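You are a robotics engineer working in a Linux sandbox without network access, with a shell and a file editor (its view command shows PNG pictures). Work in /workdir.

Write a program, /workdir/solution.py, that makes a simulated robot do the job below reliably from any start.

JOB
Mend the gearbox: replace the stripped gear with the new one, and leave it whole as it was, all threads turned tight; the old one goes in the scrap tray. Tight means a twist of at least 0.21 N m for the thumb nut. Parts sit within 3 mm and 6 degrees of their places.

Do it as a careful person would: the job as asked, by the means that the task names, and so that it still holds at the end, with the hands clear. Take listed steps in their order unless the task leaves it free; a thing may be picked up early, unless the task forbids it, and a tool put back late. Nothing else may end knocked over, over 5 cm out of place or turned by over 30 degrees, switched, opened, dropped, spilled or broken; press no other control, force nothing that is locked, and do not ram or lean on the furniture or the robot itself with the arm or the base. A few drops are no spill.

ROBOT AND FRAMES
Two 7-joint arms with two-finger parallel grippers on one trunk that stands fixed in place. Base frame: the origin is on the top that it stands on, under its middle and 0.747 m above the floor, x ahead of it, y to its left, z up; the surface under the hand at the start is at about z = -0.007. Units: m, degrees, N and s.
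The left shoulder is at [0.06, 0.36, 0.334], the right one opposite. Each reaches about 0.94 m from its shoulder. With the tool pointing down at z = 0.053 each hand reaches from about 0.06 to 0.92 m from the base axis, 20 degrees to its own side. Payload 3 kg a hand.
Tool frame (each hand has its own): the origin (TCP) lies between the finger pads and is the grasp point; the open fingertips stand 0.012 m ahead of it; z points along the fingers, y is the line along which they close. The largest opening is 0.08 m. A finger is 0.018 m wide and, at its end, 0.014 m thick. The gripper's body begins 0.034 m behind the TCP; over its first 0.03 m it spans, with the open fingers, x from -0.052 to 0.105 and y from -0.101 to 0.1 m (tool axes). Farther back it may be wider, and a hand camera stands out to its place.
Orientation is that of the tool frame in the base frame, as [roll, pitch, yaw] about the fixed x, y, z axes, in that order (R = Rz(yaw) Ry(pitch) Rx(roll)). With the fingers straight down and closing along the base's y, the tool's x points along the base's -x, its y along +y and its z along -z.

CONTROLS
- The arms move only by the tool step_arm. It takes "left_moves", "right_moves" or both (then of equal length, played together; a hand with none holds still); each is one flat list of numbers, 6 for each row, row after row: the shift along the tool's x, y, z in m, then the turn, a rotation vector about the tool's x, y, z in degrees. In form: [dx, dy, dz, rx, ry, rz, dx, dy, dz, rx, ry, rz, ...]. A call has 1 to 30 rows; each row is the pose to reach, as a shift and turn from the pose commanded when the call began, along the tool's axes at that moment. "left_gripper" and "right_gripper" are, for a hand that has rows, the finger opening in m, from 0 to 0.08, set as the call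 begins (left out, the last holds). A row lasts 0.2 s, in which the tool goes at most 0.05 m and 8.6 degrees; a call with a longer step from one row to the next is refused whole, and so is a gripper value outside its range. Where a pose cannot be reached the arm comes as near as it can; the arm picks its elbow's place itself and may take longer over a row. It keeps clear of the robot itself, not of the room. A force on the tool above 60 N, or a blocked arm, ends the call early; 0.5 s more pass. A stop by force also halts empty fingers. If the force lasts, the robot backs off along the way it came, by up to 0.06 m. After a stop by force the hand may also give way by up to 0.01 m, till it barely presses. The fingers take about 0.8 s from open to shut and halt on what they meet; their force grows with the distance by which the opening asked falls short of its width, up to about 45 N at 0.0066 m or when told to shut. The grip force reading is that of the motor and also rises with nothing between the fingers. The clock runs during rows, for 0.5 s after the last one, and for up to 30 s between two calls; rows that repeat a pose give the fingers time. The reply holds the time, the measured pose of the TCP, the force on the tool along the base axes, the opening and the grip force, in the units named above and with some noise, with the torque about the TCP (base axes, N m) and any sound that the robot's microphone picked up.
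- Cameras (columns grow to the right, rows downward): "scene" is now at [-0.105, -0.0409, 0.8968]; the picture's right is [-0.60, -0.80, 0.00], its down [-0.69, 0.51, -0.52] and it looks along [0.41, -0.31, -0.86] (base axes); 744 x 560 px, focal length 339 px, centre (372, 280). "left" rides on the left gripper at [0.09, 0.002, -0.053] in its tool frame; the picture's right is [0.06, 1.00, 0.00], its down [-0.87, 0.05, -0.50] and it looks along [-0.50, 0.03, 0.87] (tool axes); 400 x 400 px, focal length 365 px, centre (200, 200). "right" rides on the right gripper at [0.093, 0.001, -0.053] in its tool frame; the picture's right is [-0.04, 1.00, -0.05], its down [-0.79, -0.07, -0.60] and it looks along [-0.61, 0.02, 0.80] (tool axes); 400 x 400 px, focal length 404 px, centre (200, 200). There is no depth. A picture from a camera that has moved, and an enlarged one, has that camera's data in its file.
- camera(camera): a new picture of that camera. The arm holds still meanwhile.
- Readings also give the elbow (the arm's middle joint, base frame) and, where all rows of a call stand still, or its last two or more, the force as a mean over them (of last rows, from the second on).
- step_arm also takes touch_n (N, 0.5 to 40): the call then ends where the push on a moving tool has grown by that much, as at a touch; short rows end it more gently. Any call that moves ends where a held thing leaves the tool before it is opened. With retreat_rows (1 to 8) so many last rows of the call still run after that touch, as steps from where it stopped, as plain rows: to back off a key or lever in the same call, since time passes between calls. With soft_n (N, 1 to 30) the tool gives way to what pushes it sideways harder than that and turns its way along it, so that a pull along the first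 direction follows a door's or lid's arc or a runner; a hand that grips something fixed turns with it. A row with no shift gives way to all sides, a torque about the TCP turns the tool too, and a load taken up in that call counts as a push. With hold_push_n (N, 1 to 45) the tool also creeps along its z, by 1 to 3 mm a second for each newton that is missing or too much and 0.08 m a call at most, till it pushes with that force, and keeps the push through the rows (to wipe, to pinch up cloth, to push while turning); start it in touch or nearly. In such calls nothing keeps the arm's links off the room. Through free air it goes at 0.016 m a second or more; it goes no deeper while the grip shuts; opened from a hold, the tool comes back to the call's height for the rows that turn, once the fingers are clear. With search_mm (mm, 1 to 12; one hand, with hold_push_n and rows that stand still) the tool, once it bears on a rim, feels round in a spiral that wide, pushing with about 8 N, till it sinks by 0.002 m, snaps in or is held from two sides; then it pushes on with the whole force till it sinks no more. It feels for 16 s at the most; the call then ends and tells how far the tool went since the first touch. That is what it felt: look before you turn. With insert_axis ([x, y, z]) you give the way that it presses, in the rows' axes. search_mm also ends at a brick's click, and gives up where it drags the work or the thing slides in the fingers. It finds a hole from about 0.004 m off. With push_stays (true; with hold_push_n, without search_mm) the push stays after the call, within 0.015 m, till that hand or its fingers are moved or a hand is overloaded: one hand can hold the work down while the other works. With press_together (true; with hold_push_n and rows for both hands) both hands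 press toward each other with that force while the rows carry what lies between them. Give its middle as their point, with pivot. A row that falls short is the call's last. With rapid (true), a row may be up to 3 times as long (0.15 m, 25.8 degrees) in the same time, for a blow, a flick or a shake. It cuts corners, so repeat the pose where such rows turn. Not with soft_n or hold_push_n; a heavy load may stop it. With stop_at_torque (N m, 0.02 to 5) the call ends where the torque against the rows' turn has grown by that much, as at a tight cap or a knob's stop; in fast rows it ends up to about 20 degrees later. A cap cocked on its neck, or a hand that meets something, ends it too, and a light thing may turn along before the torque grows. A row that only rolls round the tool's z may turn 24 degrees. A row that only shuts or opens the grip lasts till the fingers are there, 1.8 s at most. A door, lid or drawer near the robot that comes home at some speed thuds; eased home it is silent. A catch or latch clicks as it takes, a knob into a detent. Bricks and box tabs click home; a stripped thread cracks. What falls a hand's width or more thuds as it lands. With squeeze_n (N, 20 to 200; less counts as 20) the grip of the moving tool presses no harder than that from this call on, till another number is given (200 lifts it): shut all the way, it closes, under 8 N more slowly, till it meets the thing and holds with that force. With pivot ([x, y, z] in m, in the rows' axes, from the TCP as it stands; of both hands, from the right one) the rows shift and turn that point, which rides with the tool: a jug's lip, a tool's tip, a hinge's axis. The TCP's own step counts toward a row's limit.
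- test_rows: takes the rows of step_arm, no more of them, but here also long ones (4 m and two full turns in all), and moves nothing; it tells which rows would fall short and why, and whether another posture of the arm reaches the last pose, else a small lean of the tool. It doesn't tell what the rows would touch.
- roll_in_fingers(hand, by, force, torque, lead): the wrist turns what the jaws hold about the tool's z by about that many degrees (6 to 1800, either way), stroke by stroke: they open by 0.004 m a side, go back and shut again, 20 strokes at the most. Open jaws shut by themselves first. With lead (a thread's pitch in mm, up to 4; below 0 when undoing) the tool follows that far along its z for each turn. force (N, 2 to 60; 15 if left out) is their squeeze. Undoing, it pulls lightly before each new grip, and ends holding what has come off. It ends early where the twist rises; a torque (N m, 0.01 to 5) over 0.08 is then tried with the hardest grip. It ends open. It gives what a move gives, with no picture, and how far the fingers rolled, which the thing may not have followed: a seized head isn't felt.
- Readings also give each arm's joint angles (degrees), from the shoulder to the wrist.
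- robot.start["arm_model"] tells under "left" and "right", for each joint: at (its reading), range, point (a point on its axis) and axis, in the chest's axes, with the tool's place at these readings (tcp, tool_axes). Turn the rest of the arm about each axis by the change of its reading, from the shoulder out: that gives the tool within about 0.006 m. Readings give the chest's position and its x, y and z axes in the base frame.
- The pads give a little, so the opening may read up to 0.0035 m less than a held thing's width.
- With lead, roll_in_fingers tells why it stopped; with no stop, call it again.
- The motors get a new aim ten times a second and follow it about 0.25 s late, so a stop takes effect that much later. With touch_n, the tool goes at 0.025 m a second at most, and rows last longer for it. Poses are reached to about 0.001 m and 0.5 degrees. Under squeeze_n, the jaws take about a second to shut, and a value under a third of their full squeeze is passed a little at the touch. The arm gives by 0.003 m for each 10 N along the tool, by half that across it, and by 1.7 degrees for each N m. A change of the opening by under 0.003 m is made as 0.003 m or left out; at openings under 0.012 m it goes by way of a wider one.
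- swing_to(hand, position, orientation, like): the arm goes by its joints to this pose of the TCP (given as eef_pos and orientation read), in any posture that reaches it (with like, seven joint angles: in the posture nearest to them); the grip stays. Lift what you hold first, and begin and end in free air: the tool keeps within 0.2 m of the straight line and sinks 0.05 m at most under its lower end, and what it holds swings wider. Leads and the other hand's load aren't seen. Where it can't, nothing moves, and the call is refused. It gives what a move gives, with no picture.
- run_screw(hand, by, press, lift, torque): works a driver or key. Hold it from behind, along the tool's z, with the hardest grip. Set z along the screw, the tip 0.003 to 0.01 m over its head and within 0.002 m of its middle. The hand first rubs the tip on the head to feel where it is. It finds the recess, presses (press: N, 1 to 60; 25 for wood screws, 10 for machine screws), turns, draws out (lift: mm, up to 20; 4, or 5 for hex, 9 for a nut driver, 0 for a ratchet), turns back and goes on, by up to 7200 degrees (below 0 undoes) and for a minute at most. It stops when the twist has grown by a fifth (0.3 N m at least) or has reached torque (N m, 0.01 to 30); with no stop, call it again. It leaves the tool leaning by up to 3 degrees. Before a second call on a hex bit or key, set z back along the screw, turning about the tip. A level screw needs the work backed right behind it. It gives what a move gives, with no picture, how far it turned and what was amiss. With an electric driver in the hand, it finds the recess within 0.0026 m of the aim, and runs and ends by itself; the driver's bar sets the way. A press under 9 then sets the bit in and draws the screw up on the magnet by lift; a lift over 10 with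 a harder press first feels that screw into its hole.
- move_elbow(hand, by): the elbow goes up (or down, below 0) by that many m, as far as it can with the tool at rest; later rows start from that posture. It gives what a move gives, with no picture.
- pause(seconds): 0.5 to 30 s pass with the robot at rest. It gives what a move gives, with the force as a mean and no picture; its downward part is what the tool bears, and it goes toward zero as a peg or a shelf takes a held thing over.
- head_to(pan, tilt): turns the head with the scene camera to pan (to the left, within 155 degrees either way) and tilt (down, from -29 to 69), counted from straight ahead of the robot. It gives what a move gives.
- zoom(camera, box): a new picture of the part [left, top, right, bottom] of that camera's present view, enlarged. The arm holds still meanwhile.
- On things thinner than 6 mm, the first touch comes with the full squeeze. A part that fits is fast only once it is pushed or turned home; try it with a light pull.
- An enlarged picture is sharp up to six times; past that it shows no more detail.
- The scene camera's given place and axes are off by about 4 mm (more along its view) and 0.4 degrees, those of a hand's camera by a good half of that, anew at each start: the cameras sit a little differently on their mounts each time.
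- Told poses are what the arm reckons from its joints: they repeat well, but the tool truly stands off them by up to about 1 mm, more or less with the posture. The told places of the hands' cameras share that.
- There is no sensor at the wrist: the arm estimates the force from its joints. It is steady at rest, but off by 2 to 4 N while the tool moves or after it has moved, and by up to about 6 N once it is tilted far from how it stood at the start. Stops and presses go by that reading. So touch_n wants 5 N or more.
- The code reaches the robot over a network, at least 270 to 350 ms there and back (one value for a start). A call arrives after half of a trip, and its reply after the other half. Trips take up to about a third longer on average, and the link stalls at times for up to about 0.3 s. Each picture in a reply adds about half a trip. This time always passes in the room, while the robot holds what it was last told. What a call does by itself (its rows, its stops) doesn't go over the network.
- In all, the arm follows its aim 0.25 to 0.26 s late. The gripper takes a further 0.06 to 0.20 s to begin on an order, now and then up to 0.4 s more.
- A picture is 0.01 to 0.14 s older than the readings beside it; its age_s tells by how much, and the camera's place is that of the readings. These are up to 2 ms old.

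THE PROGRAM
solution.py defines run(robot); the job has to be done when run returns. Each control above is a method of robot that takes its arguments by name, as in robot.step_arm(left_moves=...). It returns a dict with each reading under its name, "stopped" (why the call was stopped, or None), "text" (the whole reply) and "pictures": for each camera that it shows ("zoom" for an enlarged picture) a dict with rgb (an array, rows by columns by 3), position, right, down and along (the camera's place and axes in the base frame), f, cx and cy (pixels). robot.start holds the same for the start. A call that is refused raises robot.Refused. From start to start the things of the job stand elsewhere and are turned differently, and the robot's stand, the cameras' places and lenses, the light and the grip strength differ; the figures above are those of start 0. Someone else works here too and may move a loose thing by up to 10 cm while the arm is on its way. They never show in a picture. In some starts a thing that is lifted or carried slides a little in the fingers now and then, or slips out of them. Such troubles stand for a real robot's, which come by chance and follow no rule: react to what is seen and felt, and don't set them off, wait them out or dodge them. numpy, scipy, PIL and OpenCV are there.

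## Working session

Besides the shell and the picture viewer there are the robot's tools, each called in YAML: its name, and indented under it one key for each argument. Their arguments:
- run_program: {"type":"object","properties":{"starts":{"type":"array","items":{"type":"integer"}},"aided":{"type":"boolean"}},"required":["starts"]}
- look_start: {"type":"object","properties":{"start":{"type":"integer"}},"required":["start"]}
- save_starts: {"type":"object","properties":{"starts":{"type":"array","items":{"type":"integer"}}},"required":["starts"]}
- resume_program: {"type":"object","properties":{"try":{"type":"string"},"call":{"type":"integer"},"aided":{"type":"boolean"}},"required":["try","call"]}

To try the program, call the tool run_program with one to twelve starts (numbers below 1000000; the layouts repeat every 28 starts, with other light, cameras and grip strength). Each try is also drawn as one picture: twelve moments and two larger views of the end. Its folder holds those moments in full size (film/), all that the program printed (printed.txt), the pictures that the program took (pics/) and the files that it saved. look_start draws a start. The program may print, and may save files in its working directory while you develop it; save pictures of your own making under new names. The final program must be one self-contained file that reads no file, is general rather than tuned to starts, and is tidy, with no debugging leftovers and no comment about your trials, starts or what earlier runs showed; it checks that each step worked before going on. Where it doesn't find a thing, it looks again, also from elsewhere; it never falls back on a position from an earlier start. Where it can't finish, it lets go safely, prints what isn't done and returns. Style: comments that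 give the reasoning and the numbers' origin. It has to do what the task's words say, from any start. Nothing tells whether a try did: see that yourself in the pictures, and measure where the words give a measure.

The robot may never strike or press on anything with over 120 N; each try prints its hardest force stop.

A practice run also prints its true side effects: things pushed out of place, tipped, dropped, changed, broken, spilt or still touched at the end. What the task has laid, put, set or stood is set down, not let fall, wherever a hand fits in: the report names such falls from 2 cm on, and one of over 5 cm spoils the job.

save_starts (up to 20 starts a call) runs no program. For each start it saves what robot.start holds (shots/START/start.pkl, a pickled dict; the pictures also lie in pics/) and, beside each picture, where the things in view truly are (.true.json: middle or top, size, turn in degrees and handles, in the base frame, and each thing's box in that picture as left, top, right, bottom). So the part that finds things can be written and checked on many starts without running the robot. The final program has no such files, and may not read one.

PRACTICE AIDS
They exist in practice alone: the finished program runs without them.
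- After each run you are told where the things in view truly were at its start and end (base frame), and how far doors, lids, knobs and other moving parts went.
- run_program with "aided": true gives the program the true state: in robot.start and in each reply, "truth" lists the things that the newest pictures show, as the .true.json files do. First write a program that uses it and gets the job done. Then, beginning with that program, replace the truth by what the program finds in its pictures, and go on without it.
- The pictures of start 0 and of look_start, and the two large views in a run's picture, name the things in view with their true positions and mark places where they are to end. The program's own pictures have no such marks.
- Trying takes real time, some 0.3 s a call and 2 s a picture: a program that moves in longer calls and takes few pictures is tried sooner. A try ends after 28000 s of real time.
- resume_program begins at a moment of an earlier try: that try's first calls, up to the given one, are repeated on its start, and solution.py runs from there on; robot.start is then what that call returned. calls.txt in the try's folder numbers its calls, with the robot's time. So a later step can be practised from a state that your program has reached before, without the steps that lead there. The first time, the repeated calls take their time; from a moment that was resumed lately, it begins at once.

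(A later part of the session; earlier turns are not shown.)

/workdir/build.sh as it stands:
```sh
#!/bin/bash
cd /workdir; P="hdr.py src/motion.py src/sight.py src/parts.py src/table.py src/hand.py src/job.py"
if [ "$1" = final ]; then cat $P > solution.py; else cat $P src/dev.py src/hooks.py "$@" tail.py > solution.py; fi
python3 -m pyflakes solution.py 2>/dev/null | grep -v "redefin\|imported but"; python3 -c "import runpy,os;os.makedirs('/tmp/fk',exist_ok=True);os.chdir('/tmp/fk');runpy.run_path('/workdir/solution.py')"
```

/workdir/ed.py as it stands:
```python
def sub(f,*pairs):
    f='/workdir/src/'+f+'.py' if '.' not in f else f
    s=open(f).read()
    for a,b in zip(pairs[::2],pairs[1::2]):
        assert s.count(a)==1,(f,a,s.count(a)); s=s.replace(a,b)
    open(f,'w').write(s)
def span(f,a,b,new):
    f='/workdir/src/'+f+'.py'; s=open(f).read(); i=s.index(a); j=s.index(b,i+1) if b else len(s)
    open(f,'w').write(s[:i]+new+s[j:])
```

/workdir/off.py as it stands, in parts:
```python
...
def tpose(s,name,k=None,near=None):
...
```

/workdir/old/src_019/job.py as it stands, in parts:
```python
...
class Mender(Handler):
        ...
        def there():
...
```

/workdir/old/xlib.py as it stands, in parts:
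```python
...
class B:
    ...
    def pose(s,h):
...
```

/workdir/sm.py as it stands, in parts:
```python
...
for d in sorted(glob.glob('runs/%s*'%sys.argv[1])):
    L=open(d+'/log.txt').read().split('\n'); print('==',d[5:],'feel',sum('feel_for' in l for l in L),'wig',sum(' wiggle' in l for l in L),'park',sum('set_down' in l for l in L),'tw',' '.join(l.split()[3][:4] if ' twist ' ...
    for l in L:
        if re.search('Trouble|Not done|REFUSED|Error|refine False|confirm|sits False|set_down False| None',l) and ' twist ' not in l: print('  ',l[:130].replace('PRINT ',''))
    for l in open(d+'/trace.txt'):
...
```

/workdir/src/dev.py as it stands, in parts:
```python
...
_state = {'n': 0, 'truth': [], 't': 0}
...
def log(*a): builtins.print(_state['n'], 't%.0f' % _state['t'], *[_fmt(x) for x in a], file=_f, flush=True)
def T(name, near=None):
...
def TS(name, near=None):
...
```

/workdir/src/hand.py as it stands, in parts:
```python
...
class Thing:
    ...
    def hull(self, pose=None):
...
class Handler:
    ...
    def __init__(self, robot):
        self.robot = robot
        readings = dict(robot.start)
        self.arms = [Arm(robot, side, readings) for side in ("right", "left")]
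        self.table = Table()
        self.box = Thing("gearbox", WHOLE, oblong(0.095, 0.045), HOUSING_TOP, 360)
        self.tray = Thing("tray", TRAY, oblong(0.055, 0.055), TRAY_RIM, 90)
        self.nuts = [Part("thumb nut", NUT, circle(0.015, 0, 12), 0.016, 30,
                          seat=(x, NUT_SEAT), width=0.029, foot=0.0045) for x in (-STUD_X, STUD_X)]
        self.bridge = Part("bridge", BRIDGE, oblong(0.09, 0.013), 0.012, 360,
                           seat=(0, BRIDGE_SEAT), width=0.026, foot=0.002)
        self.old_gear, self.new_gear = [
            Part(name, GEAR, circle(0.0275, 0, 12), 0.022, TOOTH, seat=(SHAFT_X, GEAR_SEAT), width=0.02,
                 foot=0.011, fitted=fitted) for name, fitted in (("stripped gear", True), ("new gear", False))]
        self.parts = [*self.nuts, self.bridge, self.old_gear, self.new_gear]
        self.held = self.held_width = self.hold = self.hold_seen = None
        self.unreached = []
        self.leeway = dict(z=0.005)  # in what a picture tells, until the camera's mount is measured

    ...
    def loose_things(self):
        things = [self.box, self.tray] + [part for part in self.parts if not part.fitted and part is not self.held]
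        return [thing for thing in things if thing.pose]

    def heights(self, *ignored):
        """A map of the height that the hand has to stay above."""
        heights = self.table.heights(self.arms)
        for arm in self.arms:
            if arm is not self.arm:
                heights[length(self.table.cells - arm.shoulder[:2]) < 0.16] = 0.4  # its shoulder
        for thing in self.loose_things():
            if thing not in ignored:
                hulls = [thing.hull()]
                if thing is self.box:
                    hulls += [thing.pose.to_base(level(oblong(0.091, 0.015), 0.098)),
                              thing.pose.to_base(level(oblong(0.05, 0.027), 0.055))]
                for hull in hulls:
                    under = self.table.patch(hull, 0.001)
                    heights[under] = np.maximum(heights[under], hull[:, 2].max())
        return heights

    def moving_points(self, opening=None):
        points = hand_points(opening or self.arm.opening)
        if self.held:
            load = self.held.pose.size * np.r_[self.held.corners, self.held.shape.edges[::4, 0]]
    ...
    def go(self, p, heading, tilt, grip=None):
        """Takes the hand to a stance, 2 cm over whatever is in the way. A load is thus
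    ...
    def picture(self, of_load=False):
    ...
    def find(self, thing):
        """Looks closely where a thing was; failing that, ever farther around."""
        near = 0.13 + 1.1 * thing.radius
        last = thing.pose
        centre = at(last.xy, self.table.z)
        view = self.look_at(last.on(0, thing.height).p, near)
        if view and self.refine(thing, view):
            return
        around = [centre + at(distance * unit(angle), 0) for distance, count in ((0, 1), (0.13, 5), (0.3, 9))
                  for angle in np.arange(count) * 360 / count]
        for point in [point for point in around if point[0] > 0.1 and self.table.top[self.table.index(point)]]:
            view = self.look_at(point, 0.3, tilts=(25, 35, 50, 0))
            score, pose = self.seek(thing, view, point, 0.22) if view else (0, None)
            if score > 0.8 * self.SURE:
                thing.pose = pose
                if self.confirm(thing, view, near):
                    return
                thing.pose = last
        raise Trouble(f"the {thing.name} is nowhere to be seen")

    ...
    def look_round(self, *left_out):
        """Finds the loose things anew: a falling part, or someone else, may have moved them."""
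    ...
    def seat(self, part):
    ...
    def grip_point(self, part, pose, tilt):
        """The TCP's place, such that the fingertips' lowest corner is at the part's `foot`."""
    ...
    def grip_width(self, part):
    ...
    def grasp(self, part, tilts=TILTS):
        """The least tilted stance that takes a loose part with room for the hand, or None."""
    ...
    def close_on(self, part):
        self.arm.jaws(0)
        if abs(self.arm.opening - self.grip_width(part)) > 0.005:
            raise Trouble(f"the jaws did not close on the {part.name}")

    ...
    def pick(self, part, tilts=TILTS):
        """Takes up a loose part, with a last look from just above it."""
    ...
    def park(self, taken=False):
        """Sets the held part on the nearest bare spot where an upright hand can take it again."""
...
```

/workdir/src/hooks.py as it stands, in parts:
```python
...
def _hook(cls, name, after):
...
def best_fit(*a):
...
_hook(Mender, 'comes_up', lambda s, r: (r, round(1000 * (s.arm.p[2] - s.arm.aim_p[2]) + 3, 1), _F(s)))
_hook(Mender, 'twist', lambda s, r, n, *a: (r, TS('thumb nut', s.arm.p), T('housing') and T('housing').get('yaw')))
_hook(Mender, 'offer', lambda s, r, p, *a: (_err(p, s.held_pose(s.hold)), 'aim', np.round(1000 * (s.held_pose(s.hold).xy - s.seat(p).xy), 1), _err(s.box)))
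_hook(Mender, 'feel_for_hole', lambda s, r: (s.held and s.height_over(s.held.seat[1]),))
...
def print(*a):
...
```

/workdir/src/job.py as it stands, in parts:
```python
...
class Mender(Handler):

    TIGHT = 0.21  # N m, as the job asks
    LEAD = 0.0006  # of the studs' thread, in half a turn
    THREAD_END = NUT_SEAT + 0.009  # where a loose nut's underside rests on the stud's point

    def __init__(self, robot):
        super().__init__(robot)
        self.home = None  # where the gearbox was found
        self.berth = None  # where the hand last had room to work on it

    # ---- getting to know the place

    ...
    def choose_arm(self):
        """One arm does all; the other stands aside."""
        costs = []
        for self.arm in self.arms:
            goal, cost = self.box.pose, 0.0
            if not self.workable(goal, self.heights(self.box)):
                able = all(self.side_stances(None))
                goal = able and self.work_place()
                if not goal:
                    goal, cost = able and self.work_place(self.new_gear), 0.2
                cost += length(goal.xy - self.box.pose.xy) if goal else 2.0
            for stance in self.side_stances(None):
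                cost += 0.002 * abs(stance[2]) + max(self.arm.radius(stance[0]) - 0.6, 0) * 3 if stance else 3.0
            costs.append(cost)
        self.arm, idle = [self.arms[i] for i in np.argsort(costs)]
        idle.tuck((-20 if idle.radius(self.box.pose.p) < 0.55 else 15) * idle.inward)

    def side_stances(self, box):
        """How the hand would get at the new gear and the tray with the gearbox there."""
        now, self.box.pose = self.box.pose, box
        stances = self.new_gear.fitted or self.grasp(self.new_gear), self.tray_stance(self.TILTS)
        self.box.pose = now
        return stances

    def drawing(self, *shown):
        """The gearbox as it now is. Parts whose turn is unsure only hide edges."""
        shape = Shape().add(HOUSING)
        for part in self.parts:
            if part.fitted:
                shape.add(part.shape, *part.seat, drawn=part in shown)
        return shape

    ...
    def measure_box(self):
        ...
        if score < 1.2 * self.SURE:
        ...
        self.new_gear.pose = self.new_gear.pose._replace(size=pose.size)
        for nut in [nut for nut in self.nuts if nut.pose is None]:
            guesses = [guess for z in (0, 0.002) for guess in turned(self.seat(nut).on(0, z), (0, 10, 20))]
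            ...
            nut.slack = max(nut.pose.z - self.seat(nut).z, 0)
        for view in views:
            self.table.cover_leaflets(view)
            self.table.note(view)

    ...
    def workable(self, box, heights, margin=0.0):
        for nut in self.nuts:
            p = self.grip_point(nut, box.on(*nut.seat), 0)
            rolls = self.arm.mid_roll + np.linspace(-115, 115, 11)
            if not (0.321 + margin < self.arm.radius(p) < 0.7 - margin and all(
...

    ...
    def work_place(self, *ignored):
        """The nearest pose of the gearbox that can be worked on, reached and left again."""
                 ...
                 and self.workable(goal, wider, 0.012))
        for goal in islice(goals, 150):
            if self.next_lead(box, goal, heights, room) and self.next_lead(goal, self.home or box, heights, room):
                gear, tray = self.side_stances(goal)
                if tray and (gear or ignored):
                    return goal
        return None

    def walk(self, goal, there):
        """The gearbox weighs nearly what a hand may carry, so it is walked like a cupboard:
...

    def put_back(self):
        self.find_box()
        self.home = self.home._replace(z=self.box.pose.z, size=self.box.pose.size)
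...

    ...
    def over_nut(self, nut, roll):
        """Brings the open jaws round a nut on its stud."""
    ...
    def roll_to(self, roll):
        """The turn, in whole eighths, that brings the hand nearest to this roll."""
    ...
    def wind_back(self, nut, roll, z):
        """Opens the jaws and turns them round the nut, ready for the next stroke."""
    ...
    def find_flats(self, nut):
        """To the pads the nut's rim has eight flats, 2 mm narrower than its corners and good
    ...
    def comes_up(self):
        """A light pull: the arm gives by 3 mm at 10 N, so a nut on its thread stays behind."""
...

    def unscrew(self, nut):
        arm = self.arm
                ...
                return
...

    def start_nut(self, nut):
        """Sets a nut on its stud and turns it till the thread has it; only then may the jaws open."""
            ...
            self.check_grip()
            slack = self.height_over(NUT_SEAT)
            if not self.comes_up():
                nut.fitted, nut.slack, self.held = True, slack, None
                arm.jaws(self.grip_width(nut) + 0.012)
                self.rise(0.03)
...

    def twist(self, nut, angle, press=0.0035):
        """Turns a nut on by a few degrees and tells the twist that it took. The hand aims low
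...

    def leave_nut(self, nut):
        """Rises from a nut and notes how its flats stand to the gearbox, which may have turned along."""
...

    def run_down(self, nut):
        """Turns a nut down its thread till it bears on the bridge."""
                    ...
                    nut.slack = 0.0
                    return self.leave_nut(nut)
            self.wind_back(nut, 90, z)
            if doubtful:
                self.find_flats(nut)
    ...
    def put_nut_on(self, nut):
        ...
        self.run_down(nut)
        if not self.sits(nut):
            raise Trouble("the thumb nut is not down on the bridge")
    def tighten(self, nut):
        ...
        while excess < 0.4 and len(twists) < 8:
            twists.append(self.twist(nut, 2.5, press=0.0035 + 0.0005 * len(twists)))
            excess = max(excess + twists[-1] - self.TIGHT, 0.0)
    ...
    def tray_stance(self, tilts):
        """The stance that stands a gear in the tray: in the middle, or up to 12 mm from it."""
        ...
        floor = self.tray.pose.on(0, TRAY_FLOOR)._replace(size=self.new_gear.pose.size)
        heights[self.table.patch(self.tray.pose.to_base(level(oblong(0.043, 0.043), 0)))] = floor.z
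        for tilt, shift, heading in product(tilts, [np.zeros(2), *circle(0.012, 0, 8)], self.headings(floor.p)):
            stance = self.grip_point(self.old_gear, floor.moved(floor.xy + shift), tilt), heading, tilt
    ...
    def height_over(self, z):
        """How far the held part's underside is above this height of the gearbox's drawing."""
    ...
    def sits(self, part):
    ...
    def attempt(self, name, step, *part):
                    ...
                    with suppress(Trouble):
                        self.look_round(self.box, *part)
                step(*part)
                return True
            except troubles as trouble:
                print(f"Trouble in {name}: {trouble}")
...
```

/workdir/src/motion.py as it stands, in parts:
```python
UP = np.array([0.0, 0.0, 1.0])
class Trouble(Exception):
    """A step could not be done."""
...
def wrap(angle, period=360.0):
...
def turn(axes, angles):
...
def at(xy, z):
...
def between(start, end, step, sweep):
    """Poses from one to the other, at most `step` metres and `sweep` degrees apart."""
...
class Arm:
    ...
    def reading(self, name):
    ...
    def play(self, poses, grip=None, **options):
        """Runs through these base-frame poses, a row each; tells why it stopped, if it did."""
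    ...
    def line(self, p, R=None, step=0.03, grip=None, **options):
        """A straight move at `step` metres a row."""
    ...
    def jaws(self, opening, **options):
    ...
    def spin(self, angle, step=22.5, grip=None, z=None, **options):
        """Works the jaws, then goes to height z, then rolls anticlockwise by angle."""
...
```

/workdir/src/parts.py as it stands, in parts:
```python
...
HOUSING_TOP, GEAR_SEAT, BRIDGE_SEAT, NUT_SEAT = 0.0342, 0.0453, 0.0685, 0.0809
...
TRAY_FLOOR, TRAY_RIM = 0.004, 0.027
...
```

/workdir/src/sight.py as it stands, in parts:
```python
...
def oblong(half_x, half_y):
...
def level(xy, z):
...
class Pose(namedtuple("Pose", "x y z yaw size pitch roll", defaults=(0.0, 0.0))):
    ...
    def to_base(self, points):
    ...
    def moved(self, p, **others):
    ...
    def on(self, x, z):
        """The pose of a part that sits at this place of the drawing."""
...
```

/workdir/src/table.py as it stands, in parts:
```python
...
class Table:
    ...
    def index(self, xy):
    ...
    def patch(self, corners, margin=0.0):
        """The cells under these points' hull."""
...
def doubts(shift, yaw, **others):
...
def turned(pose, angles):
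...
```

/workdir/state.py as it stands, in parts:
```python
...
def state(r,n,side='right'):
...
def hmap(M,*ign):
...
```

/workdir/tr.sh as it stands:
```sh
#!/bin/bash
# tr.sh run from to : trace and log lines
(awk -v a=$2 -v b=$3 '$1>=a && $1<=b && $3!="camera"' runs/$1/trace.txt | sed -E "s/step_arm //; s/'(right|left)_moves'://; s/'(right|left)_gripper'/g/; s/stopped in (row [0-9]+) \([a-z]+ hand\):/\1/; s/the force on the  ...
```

View /workdir/v/a.png

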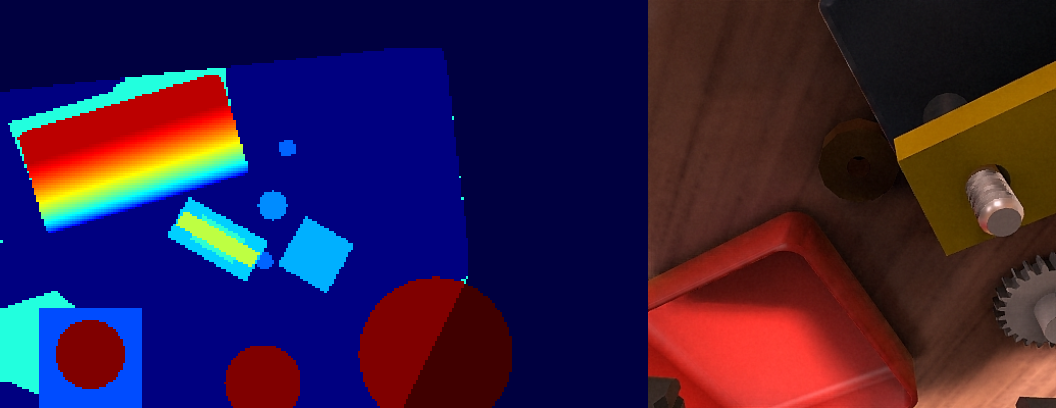

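```bash
cd /workdir && ./tr.sh 025_start83 489 494 10 | cut -c1-260; cat > t2.py <<'E'
import sys,glob,numpy as np
from wt import parse
for d in sorted(glob.glob('runs/025*')):
    L=[x for x in map(parse,open(d+'/trace.txt')) if x]; o=[]; fast=slow=0; prev=None
    for a,b in zip(L,L[1:]):
        t=b['k'].get('stop_at_torque')
        if t==.45:
            if slow: o.append((fast,slow)); fast=slow=0
            fast+=180
        if t==.3: slow+=round((a['o'][2]-b['o'][2])%360)
    o.append((fast,slow)); sz=[l.split()[9] for l in open(d+'/log.txt') if 'measure_box' in l][-1]
    print(d[5:],sz,[(f+s,s) for f,s in o])
E
python3 t2.py
```

```text
489 1057.7 {(10,[-.0955,-.1231,-.0924,-3.127,24.9179,14.1342]),g:.08} [.5288,-.2406,.2123] [179.8,-24.9,-164.8] [.2,0,-.7] [-.12,-.03,.08] .0799 .1 [22.6,12.2,-8.5,118.7,1.5,74.1,-2]
490 t1058 seek 0.6001 thumb nut err[48.5 -12.7 -30.3] yaw1.9 lean95/0
491 1062.5 {(7,[.0274,-.0048,.1151,-.1641,-24.9501,1.1648]),g:.08} [.4589,-.264,.1196] [-179.9,-.3,-166.4] [.6,1.2,-.8] [.1,.11,.11] .0799 .1 [22.2,2.3,-8.5,154.3,.5,23.7,-.4]
492 t1062 seek 0.4759 thumb nut err[42.0 15.5 -28.4] yaw2.8 lean98/0
492 t1062 confirm False 0.26 thumb nut err[47.8 -13.0 -30.3] yaw-0.1 lean97/0
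493 1069.2 {(27,[-.3547,.0681,-.0935,.217,-.0927,-170.4392]),g:.08} [.7502,-.1317,.3255] [-179.9,-.4,-14.9] [-.3,.3,-1.5] [.06,-.18,.02] .0799 .1 [19.6,34,-1.8,70.7,.9,74.9,-147.2] ['row 23 the force on the tool passed its limit at 88 N (the readings are from 
493 t1069 PRINT Trouble in putting the first nut on: the right arm was stopped in row 23 (right hand): the force on the tool passed its limit at 88 N (the readings are fr
494 1074.4 {(21,[-.3284,.1592,.1275,-.53,-.061,138.7907]),g:.08} [.3922,-.203,.198] [179.6,-.5,-153.7] [.1,.5,.6] [.02,.22,.08] .0799 .0 [24.3,-17.8,.9,160.3,1,38,-1.8]
025_start25 0.9734 [(2326, 526), (2350, 910)]
025_start34 0.9651 [(1952, 692), (1999, 559)]
025_start57 0.9658 [(2374, 574), (2375, 755)]
025_start66 0.9694 [(1920, 840), (1918, 838)]
025_start70 1.0751 [(1848, 408), (1847, 767)]
025_start71 0.9911 [(1723, 1003), (1691, 791)]
025_start78 0.9476 [(1904, 464), (1905, 825)]
025_start81 0.9767 [(2322, 702), (2315, 875)]
025_start83 0.9318 [(2098, 1198)]
025_start86 1.0511 [(1646, 746), (1650, 750)]
025_start90 0.9646 [(0, 0)]
025_start97 1.0465 [(1839, 579), (1846, 586)]
```

```bash
cd /workdir && cat > t2.py <<'E'
import sys,glob,numpy as np
from wt import parse
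for d in sorted(glob.glob('runs/025*')+glob.glob('runs/01[89]*')):
    L=[x for x in map(parse,open(d+'/trace.txt')) if x]; o=[]; fast=slow=0; un=[]; u=0
    G=open(d+'/log.txt').read().split('\n'); ups={int(l.split()[0]) for l in G if 'comes_up True' in l}
    for a,b in zip(L,L[1:]):
        t=b['k'].get('stop_at_torque')
        if len(un)<2 and b['g']>10 and b['last'][5]<-40 and abs(b['last'][0])<.001 and len(b['k'])==2: u-=b['last'][5]
        if b['n'] in ups and len(un)<2: un.append(round(u)); u=0
        if t==.45:
            if slow: o.append((fast,slow)); fast=slow=0
            fast+=180
        if t==.3: slow+=round((a['o'][2]-b['o'][2])%360)
    o.append((fast,slow)); sz=[l.split()[-1] for l in G if 'measure_box' in l][-1:]
    if un: print(d[5:],*sz,un,[(f+s+220,s) for f,s in o])
E
python3 t2.py; cat > t3.py <<'E'
from state import *
M,S=state('025_start83',492,'right'); s=S[-1]; print(M.table.leaflets,[t for t in s['truth'] if 'leaflet' in t['name']])
a=hmap(M); b=cv2.resize(S[0]['pic']['rgb'][...,::-1],(542,408)); cv2.imwrite('v/a.png',np.hstack([a,b]))
E
python3 t3.py; sed -n '/def heights/,/^def /p' src/table.py
```

```text
018_start11 [0.0005,0.0025] [2700, 1980] [(2604, 1484), (2624, 1324)]
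018_start12 [0.0027,0.0002] [1620, 2340] [(2269, 429), (2256, 956)]
018_start18 [0.0006,0.0018] [1800, 1440] [(1904, 784), (1889, 949)]
018_start2 [0.0021,0.0002] [1440, 1980] [(1941, 641), (1852, 732)]
018_start25 [0.0004,0.0027] [2700, 1980] [(2599, 1119), (2534, 1234)]
018_start26 [0.0003,0.0006] [1980, 1800] [(1861, 1101), (1852, 732)]
018_start41 [0,0.0004] [2160, 2160] [(2062, 762), (2063, 763)]
018_start7 [0.001,0.0003] [1620, 1980] [(1790, 670), (1801, 681)]
019_start4 [0.0013,0.0014] [1620, 1620] [(1816, 696), (1817, 877)]
019_start59 [0.0012,0.0011] [1800, 1800] [(1952, 652), (1954, 834)]
019_start66 [0.0069,0] [1800, 2160] [(220, 0)]
019_start69 [0.0005,0.0005] [2160, 2160] [(2064, 584), (2053, 753)]
019_start70 [0.0015,0.0022] [1800, 1620] [(2062, 582), (2070, 590)]
019_start71 [0.0007,0.0006] [1800, 1800] [(1950, 650), (1918, 798)]
019_start73 [0.0006,0.0022] [2700, 1980] [(2627, 787), (2667, 827)]
019_start75 [0.0013,0.0003] [2340, 2700] [(2664, 824), (2629, 609)]
019_start78 [0.0013,0.001] [1800, 1980] [(2150, 1030)]
019_start80 [0,0.0012] [2160, 1800] [(2051, 391), (2049, 569)]
025_start25 [0.0001,0.003] [2700, 1800] [(2546, 526), (2570, 910)]
025_start34 [0,0] [1620, 1620] [(2172, 692), (2219, 559)]
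025_start57 [0.0008,0.0023] [2700, 1980] [(2594, 574), (2595, 755)]
025_start66 [0.0011,0.0003] [1800, 2160] [(2140, 840), (2138, 838)]
025_start70 [0.0014,0.0021] [1800, 1620] [(2068, 408), (2067, 767)]
025_start71 [0.0008,0.0006] [1800, 1800] [(1943, 1003), (1911, 791)]
025_start78 [0.0013,0.0012] [1800, 1980] [(2124, 464), (2125, 825)]
025_start81 [0.0007,0.0023] [2700, 1800] [(2542, 702), (2535, 875)]
025_start83 [0,0.0079] [1620, 2160] [(2318, 1198)]
025_start86 [0.0019,0.0003] [1440, 1980] [(1866, 746), (1870, 750)]
025_start90 [0.0079,0.0081] [1620, 1620] [(220, 0)]
025_start97 [0.0001,0.0002] [2160, 2160] [(2059, 579), (2066, 586)]
[Pose(x=np.float64(0.5030828354549594), y=np.float64(-0.2343716197334133), z=-0.005, yaw=np.float64(9.688660550782934), size=np.float64(1.0809208407664328), pitch=0.0, roll=0.0), Pose(x=np.float64(0.45745402425670356), y=np.float64(0.4833477753379242), z=-0.005, yaw=np.float64(5.5975218336304575), size=np.float64(1.0767350287895927), pitch=0.0, roll=0.0)] [{'name': 'gearbox leaflet', 'centre': [0.606, -0.211, 0.142], 'size': [0.455, 0.208, 0.287], 'yaw': -81.0, 'tilt': 0, 'foot_top_z': [-0.002, 0.285]}, {'name': 'junior robot leaflet', 'centre': [0.549, 0.5, 0.142], 'size': [0.455, 0.208, 0.287], 'yaw': -84.0, 'tilt': 0, 'foot_top_z': [-0.002, 0.285]}]
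    def heights(self, arms):
        """How high the things stand that are no part of the job."""
        heights = np.where(self.bare | ~self.top, 0.0, 0.05)  # small things, or nothing seen
        for pose in self.leaflets:
            depth, half, top = pose.size * LEAFLET_CORNER
            # Its foot runs on behind it by a third; 12 mm is the doubt in its place.
            under = self.patch(pose.to_base(LEAFLET.edges[:, 0] * [1.3, 1, 1]), 0.012)
            board = np.minimum(((self.cells - pose.xy) @ unit(pose.yaw) + 0.012) / depth, 1.03) * top
            heights[under] = np.maximum(board[under], 0)
        for arm in arms:
            plate = self.patch(oblong(0.135, 0.105) + arm.shoulder[:2] - [0.04, 0])
            heights[plate] = 0.012
            heights[length(self.cells - arm.shoulder[:2]) < 0.072] = 0.4
        heights[length(self.cells) < 0.08] = 0.4  # the head's mast
        return self.z + heights

    def colours(self, view):
        """Sorts pixels by how their tint differs from the wood's in the same picture,
        which takes out the camera's cast and most of the light."""
        red, green, blue = np.log(cv2.GaussianBlur(view.rgb, (0, 0), 0.8) + 4).transpose(2, 0, 1)
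        tints = np.dstack([red - blue, red - green, green])
        x, y = self.cells.transpose(2, 0, 1)
        points = level(self.cells[self.bare if self.bare.any() else (x > 0) & (x < 0.45) & (abs(y) < 0.3)], self.z)
        points = points[view.shows(points)]
        if len(points) < 50:
            return None
        wood = np.median(sample(tints, view.pixels(points)), axis=0)
        warmth, light = tints[..., 0] / wood[0], green - wood[2]
        redness = tints[..., 1] - wood[1] * np.clip(warmth, 0.6, 1.2)
        kinds = dict(wood=(warmth > 0.62) & (warmth < 1.6) & (abs(redness) < 0.13) & (light > -1.2),
                     pale=(warmth < 0.62) & (warmth > -0.2) & (light > -1.2) & (abs(tints[..., 1]) < 0.3),
                     paper=((warmth < 0.7) & (abs(tints[..., 1]) < 0.35)) * np.clip(2 + 2 * light, 0, 1),
                     lit=light > -0.55,
                     slate=(warmth < 0.4) & (light < 0.1),
                     yellow=(green - blue > 0.5) & (tints[..., 1] > -0.1),
                     red=(tints[..., 1] > wood[1] + 0.15) & (red > wood[1] + wood[2] - 1.6))
        return {name: np.float32(mask) * view.open for name, mask in kinds.items()}

    def note(self, view):
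        """Adds the wood that this view shows to what is known to be bare."""
        kinds = self.colours(view)
        if kinds:
            pixels = view.pixels(level(self.cells.reshape(-1, 2), self.z))
            wood = sample(kinds["wood"], pixels).reshape(self.bare.shape) > 0.5
            self.bare |= ndimage.binary_opening(wood, np.ones((3, 3))) & self.top

    def find_top(self, view):
        """The top is the hull of the well-lit wood: floor and doors are darker."""
        pixels = view.pixels(level(self.cells.reshape(-1, 2), self.z))
        kinds = self.colours(view)
        wood = sample(kinds["wood"] * kinds["lit"], pixels).reshape(self.bare.shape) > 0.5
        wood = ndimage.binary_opening(wood, np.ones((9, 9)))
        if not wood.any():
            raise Trouble("the table top is not to be seen")
        self.top = self.patch(self.cells[wood])

    def find_leaflets(self, view):
        """A leaflet has paper along the inside of its outline and none outside."""
        kinds = self.colours(view)
        paper = cv2.GaussianBlur(2 * kinds["paper"] - view.open, (0, 0), 1.5)
        spots = self.cells[::2, ::2].reshape(-1, 2)
        spots = spots[(share(kinds["paper"], view, spots, 0.02, self.z) > 0.2) | ~view.shows(level(spots, self.z))]
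        spots = spots[(spots[:, 0] > 0.15) & (length(spots) < 0.95)]
        middle = LEAFLET_CORNER * [0.5, 0, 0.5]
        rim = LEAFLET.edges[::3, 0] - middle
        guesses = []
        for yaw in range(-90, 180, 4):
            facing = spots[(spots - view.eye[:2]) @ unit(yaw) > -0.1]
            for size in (0.94, 1.0, 1.06) if len(facing) else ():
                pose = Pose(0, 0, self.z, yaw, size)
                inside, outside = [sample(paper, view.pixels(pose.to_base(middle + rim * scale) + level(facing, 0)[:, None]))
                                   for scale in (0.93, 1.08)]
                scores = np.mean(np.minimum(inside, -outside) + inside, axis=1)
                guesses += [(scores[i], pose.moved(facing[i])) for i in np.argsort(-scores)[:4] if scores[i] > 0.1]
        for _, guess in sorted(guesses, reverse=True)[:150]:
            if all(length(guess.to_base(middle) - known.to_base(middle)) > 0.3 for known in self.leaflets):
                pose = fit(LEAFLET, guess, [view], dict(x=0.02, y=0.02, yaw=4, size=0.04), 0.02)
                if likeness(LEAFLET, pose, [view]) > 0.45:
                    self.leaflets.append(pose)

    def cover_leaflets(self, view):
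        """Gearboxes are printed on them."""
        for pose in self.leaflets:
            corners = pose.to_base(LEAFLET.edges[:, 0])
            ahead = corners[(corners - view.eye) @ view.axes[2] > 0.02]
            if len(ahead):
                view.cover(ahead)


def share(mask, view, spots, radius, z):
```

View /workdir/v/a.png

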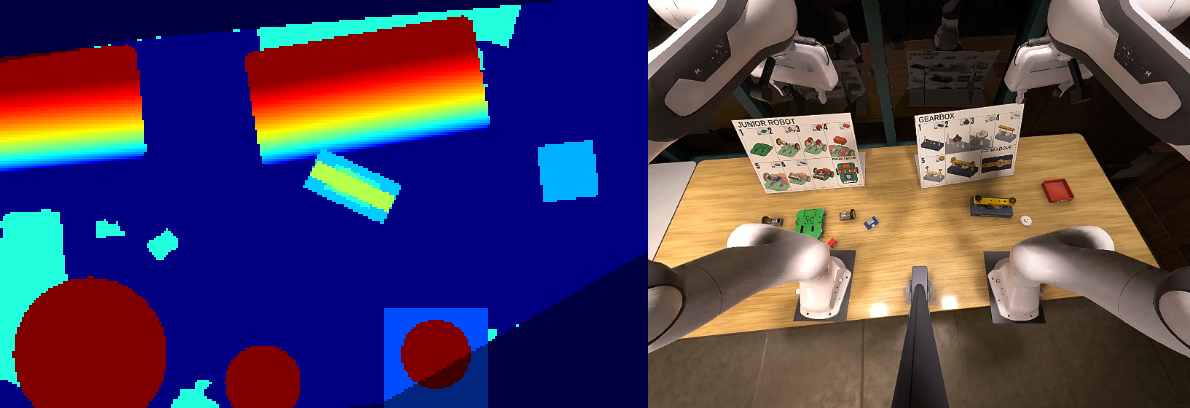

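```bash
cd /workdir && cp -r src old/src_025 && cat > t.py <<'E'
from ed import *
sub('table','''        heights = np.where(self.bare | ~self.top, 0.0, 0.05)  # small things, or nothing seen
''','''        heights = np.where(self.bare | ~self.top, 0.0, 0.05)  # small things, or nothing seen
        heights[~self.top & (self.cells[..., 0] > 0.65)] = 0.5  # a wall may stand behind the table
''')
sub('hand','''                    heights[under] = np.maximum(heights[under], hull[:, 2].max())
        return heights
''','''                    heights[under] = np.maximum(heights[under], hull[:, 2].max())
                if thing is self.tray:
                    floor = thing.pose.to_base(level(oblong(0.043, 0.043), TRAY_FLOOR))
                    heights[self.table.patch(floor)] = floor[0, 2]
        return heights
''',
'''        things = [self.box, self.tray] + [part''','''        things = [self.tray, self.box] + [part''',
'''        for point in [point for point in around if point[0] > 0.1 and self.table.top[self.table.index(point)]]:
''','''        low = self.table.top & (self.table.heights(self.arms) < self.table.z + 0.1)
        for point in [centre] + [point for point in around if point[0] > 0.1 and low[self.table.index(point)]]:
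''',
'''for distance, count in ((0, 1), (0.13, 5), (0.3, 9))''','''for distance, count in ((0.13, 5), (0.3, 9))''',
'''        self.arm.jaws(0)
        if abs(''','''        self.arm.jaws(0)
        self.squeeze = float(self.arm.reading("grasp_force"))
        if abs(''',
'''        self.held = self.held_width = self.hold = self.hold_seen = None
''','''        self.held = self.held_width = self.hold = self.hold_seen = self.squeeze = None
''')
sub('job','''    LEAD = 0.0006  # of the studs' thread, in half a turn
''','''    LEAD = 0.00075  # of the studs' thread in half a turn, give or take a fifth
''',
'''        self.berth = None  # where the hand last had room to work on it
''','''        self.berth = None  # where the hand last had room to work on it
        self.strokes = 0  # the most half turns that a nut took to come off
''',
'''        self.side_stances(None))
                goal''' if False else '''            if not self.workable(goal, self.heights(self.box)):
''','''            if not self.workable(goal, self.heights(self.box)):
''',
'''        heights[self.table.patch(self.tray.pose.to_base(level(oblong(0.043, 0.043), 0)))] = floor.z
''','',
'''                gear, tray = self.side_stances(goal)
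                if tray and (gear or ignored):
                    return goal
''','''                if self.side_stances(goal, *ignored).count(None) == blocked:
                    return goal
''',
'''        for goal in islice(goals, 150):
''','''        blocked = self.side_stances(None, *ignored).count(None)  # by other things than the gearbox
        for goal in islice(goals, 150):
''',
'''    def put_back(self):
''','''    def set_free(self, part):
        """Walks the gearbox away from a part that has come to lie against it."""
        if part in self.loose_things() and not self.grasp(part):
            self.walk(self.work_place() or self.home, lambda: self.grasp(part))
            self.pick(part)
            self.park(self.table.patch(self.box.hull(self.berth), 0.03))

    def put_back(self):
''',
'''                        self.look_round(self.box, *part)
''','''                        self.look_round(self.box, *part)
                    if part and failures > 1:
                        self.set_free(*part)
''')
span('job','    def side_stances(','    def drawing(','''    def side_stances(self, box, *ignored):
        """How the hand would get at the loose parts and the tray with the gearbox there."""
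        now, self.box.pose = self.box.pose, box
        stances = [self.grasp(part) for part in self.loose_things() if part in self.parts and part not in ignored]
        stances.append(self.tray_stance(self.TILTS))
        self.box.pose = now
        return stances

''')
span('job','        for nut in [nut for nut in self.nuts if nut.pose is None]:','        for view in views:\n            self.table.cover_leaflets','''        for nut in self.nuts:
            nut.pose = nut.pose or self.seat(nut)
''')
span('job','    def unscrew(','    def start_nut(','''    def press_depth(self, share):
        """The gearbox stands loose, and on a smooth table it turns sooner than a tight nut. So
        the hand presses it down through the nut, with a share of the grip's force that the
        pads can pass on. It aims lower by 0.4 mm a newton, which arm and pads give."""
        return 0.0004 * share * min(self.squeeze, 30)

    def undo_swing(self, nut):
        """Looks whether the gearbox has turned along with a nut, and if so turns it back by that
        nut: having given way first when pressed down, it does so all the more when it isn't."""
        arm, box, x = self.arm, self.box.pose, nut.seat[0]
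        guesses = [pose.on(-x, 0) for pose in turned(box.on(x, 0), range(-60, 41, 4))]
        score, seen = best_fit(self.box.shape, guesses, [self.picture()], doubts(0.002, 3), 0.003)
        swing = wrap(seen.yaw - box.yaw)
        if score < 0.9 * self.SURE or abs(swing) < 5:  # so close a view may be 2 degrees off
            return False
        now = arm.aim_p, arm.aim_R
        arm.play([now] + between(now, (arm.aim_p, turn("z", -swing) @ arm.aim_R), 1, 3), grip=0)
        arm.jaws(self.grip_width(nut) + 0.01)
        return True

    def break_free(self, nut):
        """Loosens a nut by a flick, which the gearbox's mass resists too. A second flick,
        without pressing, proves that it runs."""
        arm, z = self.arm, self.arm.aim_p[2]

        def swings(share):
            arm.spin(22.5, grip=0, z=z - self.press_depth(share))
            arm.spin(0, z=z)
            return self.undo_swing(nut)

        if all(swings(share) or swings(0) for share in np.linspace(0.8, 1.3, 6)):
            raise Trouble("the thumb nut does not break free")

    def unscrew(self, nut):
        arm = self.arm
        self.over_nut(nut, arm.mid_roll - 90)
        self.find_flats(nut)
        self.break_free(nut)
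        seated = self.grip_point(nut, self.seat(nut), 0)[2]
        end = (self.THREAD_END - NUT_SEAT) * nut.pose.size
        for stroke in range(1, 25):
            nut.slack = min(nut.slack + 1.2 * self.LEAD, end)  # it may have sat short of tight
            arm.spin(self.roll_to(arm.mid_roll + 90), grip=0, z=seated + nut.slack)
            if abs(arm.opening - self.grip_width(nut)) > 0.005:
                raise Trouble("the jaws lost the thumb nut")
            z = arm.p[2]
            if nut.slack > 0.4 * end and self.comes_up():
                nut.pose = nut.pose.moved(at(arm.p, self.seat(nut).z + end + arm.p[2] - z))
                self.strokes = max(self.strokes, stroke)
                return
            self.wind_back(nut, -90, seated + nut.slack)
        raise Trouble("the thumb nut does not come off")

''')
sub('job','''            slack = self.height_over(NUT_SEAT)
            if not self.comes_up():
                nut.fitted, nut.slack, self.held = True, slack, None
''','''            if not self.comes_up():
                nut.fitted, nut.slack, self.held = True, self.THREAD_END - NUT_SEAT - 2 * self.LEAD, None
''')
span('job','    def twist(','    def leave_nut(','''    def twist(self, nut, angle, press=0.8, limit=2.0):
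        """Turns a nut on slowly and tells the twist that it took. The torque reading drifts,
        so it counts against the reading after letting go."""
        arm = self.arm
        p, R = arm.aim_p, arm.aim_R
        low = p - self.press_depth(press) * UP
        poses = between((p, R), (low, R), 0.007, 1) + between((low, R), (low, turn("z", -angle) @ R), 1, min(angle, 5))
        stopped = arm.play([(p, R)] + poses, grip=0, stop_at_torque=limit)
        strained = arm.reading("ft_torque")[2]
        # Fingers that have slid down the nut would feel the bridge instead.
        held = abs(arm.opening - self.grip_width(nut)) < 0.005 and arm.p[2] > p[2] - 0.0035 - nut.slack
        arm.line(p)
        arm.jaws(self.grip_width(nut) + 0.01)
        if not held:
            return 0.0
        return limit if "torque" in (stopped or "") else strained - arm.reading("ft_torque")[2]

''')
span('job','    def run_down(','        if not self.sits(nut):','''    def run_down(self, nut, free_strokes=0):
        """Turns a nut down its thread till it bears on the bridge: briskly as far as it is
        sure to run free, then by eighths of a turn."""
        arm = self.arm
        self.over_nut(nut, arm.mid_roll + 90)
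        seated = self.grip_point(nut, self.seat(nut), 0)[2]
        for _ in range(free_strokes):
            nut.slack = max(nut.slack - self.LEAD, 0)
            stopped = arm.spin(-180, grip=0, z=seated + nut.slack, stop_at_torque=0.45)
            self.wind_back(nut, 90, seated + nut.slack)
            if stopped:
                break
        self.find_flats(nut)
        for _ in range(80):
            if self.roll_to(arm.mid_roll - 80) >= 0:
                nut.slack = max(nut.slack - self.LEAD, 0)
                self.wind_back(nut, 90, seated + nut.slack)
            # A running nut takes 0.04 N m, but a reading scatters by 0.1.
            bears = all(self.twist(nut, angle, limit=limit) > 0.17 for angle, limit in ((45, 0.25), (3, 2), (3, 2)))
            if self.undo_swing(nut) or bears:
                nut.slack = 0.0
                return self.leave_nut(nut)
        raise Trouble("the thumb nut does not come down")

    def put_nut_on(self, nut):
        if nut.fitted:
            self.run_down(nut)
        else:
            self.start_nut(nut)
            self.run_down(nut, self.strokes - 4)  # the start took over one, and the last one off was partly idle
''')
sub('job','''press=0.0035 + 0.0005 * len(twists)))''','''press=min(0.8 + 0.1 * len(twists), 1.2)))''',
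'''        self.leave_nut(nut)
        nut.tight = excess >= 0.4 or np.mean(twists[-4:]) > self.TIGHT + 0.05
''','''        turned_back = self.undo_swing(nut)
        self.leave_nut(nut)
        undone = turned_back and wrap(box.yaw - self.box.pose.yaw) > 4
        nut.tight = not undone and (excess >= 0.4 or np.mean(twists[-4:]) > self.TIGHT + 0.05)
''')
sub('hooks','''_hook(Mender, 'offer',''','''_hook(Mender, 'undo_swing', lambda s, r, n: (r, _state['score'], T('housing') and T('housing').get('yaw'), s.box.pose.yaw))
_hook(Mender, 'offer',''',
'''(r, TS('thumb nut', s.arm.p), T''','''(r, a[0], TS('thumb nut', s.arm.p), T''')
E
python3 t.py && ./build.sh && sed -i "s/'Trouble|Not done/'undo_swing True|Trouble|Not done/; s/l.split()\[3\]\[:4\] if ' twist ' in l/('.' if float(l.split()[3])<.17 else 'S' if l.split()[3]=='0.25' else 'o') if ' twist ' in l and l.split()[4]=='45' else l.split()[3][:4] if ' twist ' in l/" sm.py && sed -i "s/ or 'sits' in l and 'nut' in l))/ or 'sits' in l and 'nut' in l).replace('. ','.'))/" sm.py && cat > t2.py <<'E'
from state import *
M,S=state('025_start90',215,'left'); s=S[-1]; M.home=tpose(S[6],'housing')
for nut,near in zip(M.nuts,([.49,-.05],[.254,-.003])): nut.fitted=False; nut.pose=tpose(s,'thumb nut',None,np.array(near))
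t=time.time(); print(M.box.pose, M.work_place(), time.time()-t)
E
python3 t2.py; timeout 500 python3 plan.py 1 | sort -n | tr '\n' ';'
```

```text
Pose(x=0.3, y=0.095, z=-0.009, yaw=-120.0, size=0.9631578947368421, pitch=0.0, roll=0.0) None 0.5820422172546387
0 r6;1 r18;2 l6;3 r5;4 r2;5 r2;6 l12g;7 r14;8 r8;9 r0;10 r5;11 r0;12 r20;13 r10g(10s);14 r11;15 r0;16 r2;17 r13;18 r23(24s);19 r0;20 r3;21 r11;22 r9;23 r5;24 r11;25 r18;26 r0;27 r4;
```

```bash
cd /workdir && timeout 250 python3 plan.py 6 13; mv src src_new && cp -r old/src_025 src && timeout 250 python3 plan.py 6 13; rm -r src; mv src_new src
```

```text
13 r10g(9s) r8g r21 r8g r17 r22
13 r10g(10s) r8g r21 r8g(8s) r17 r22
```

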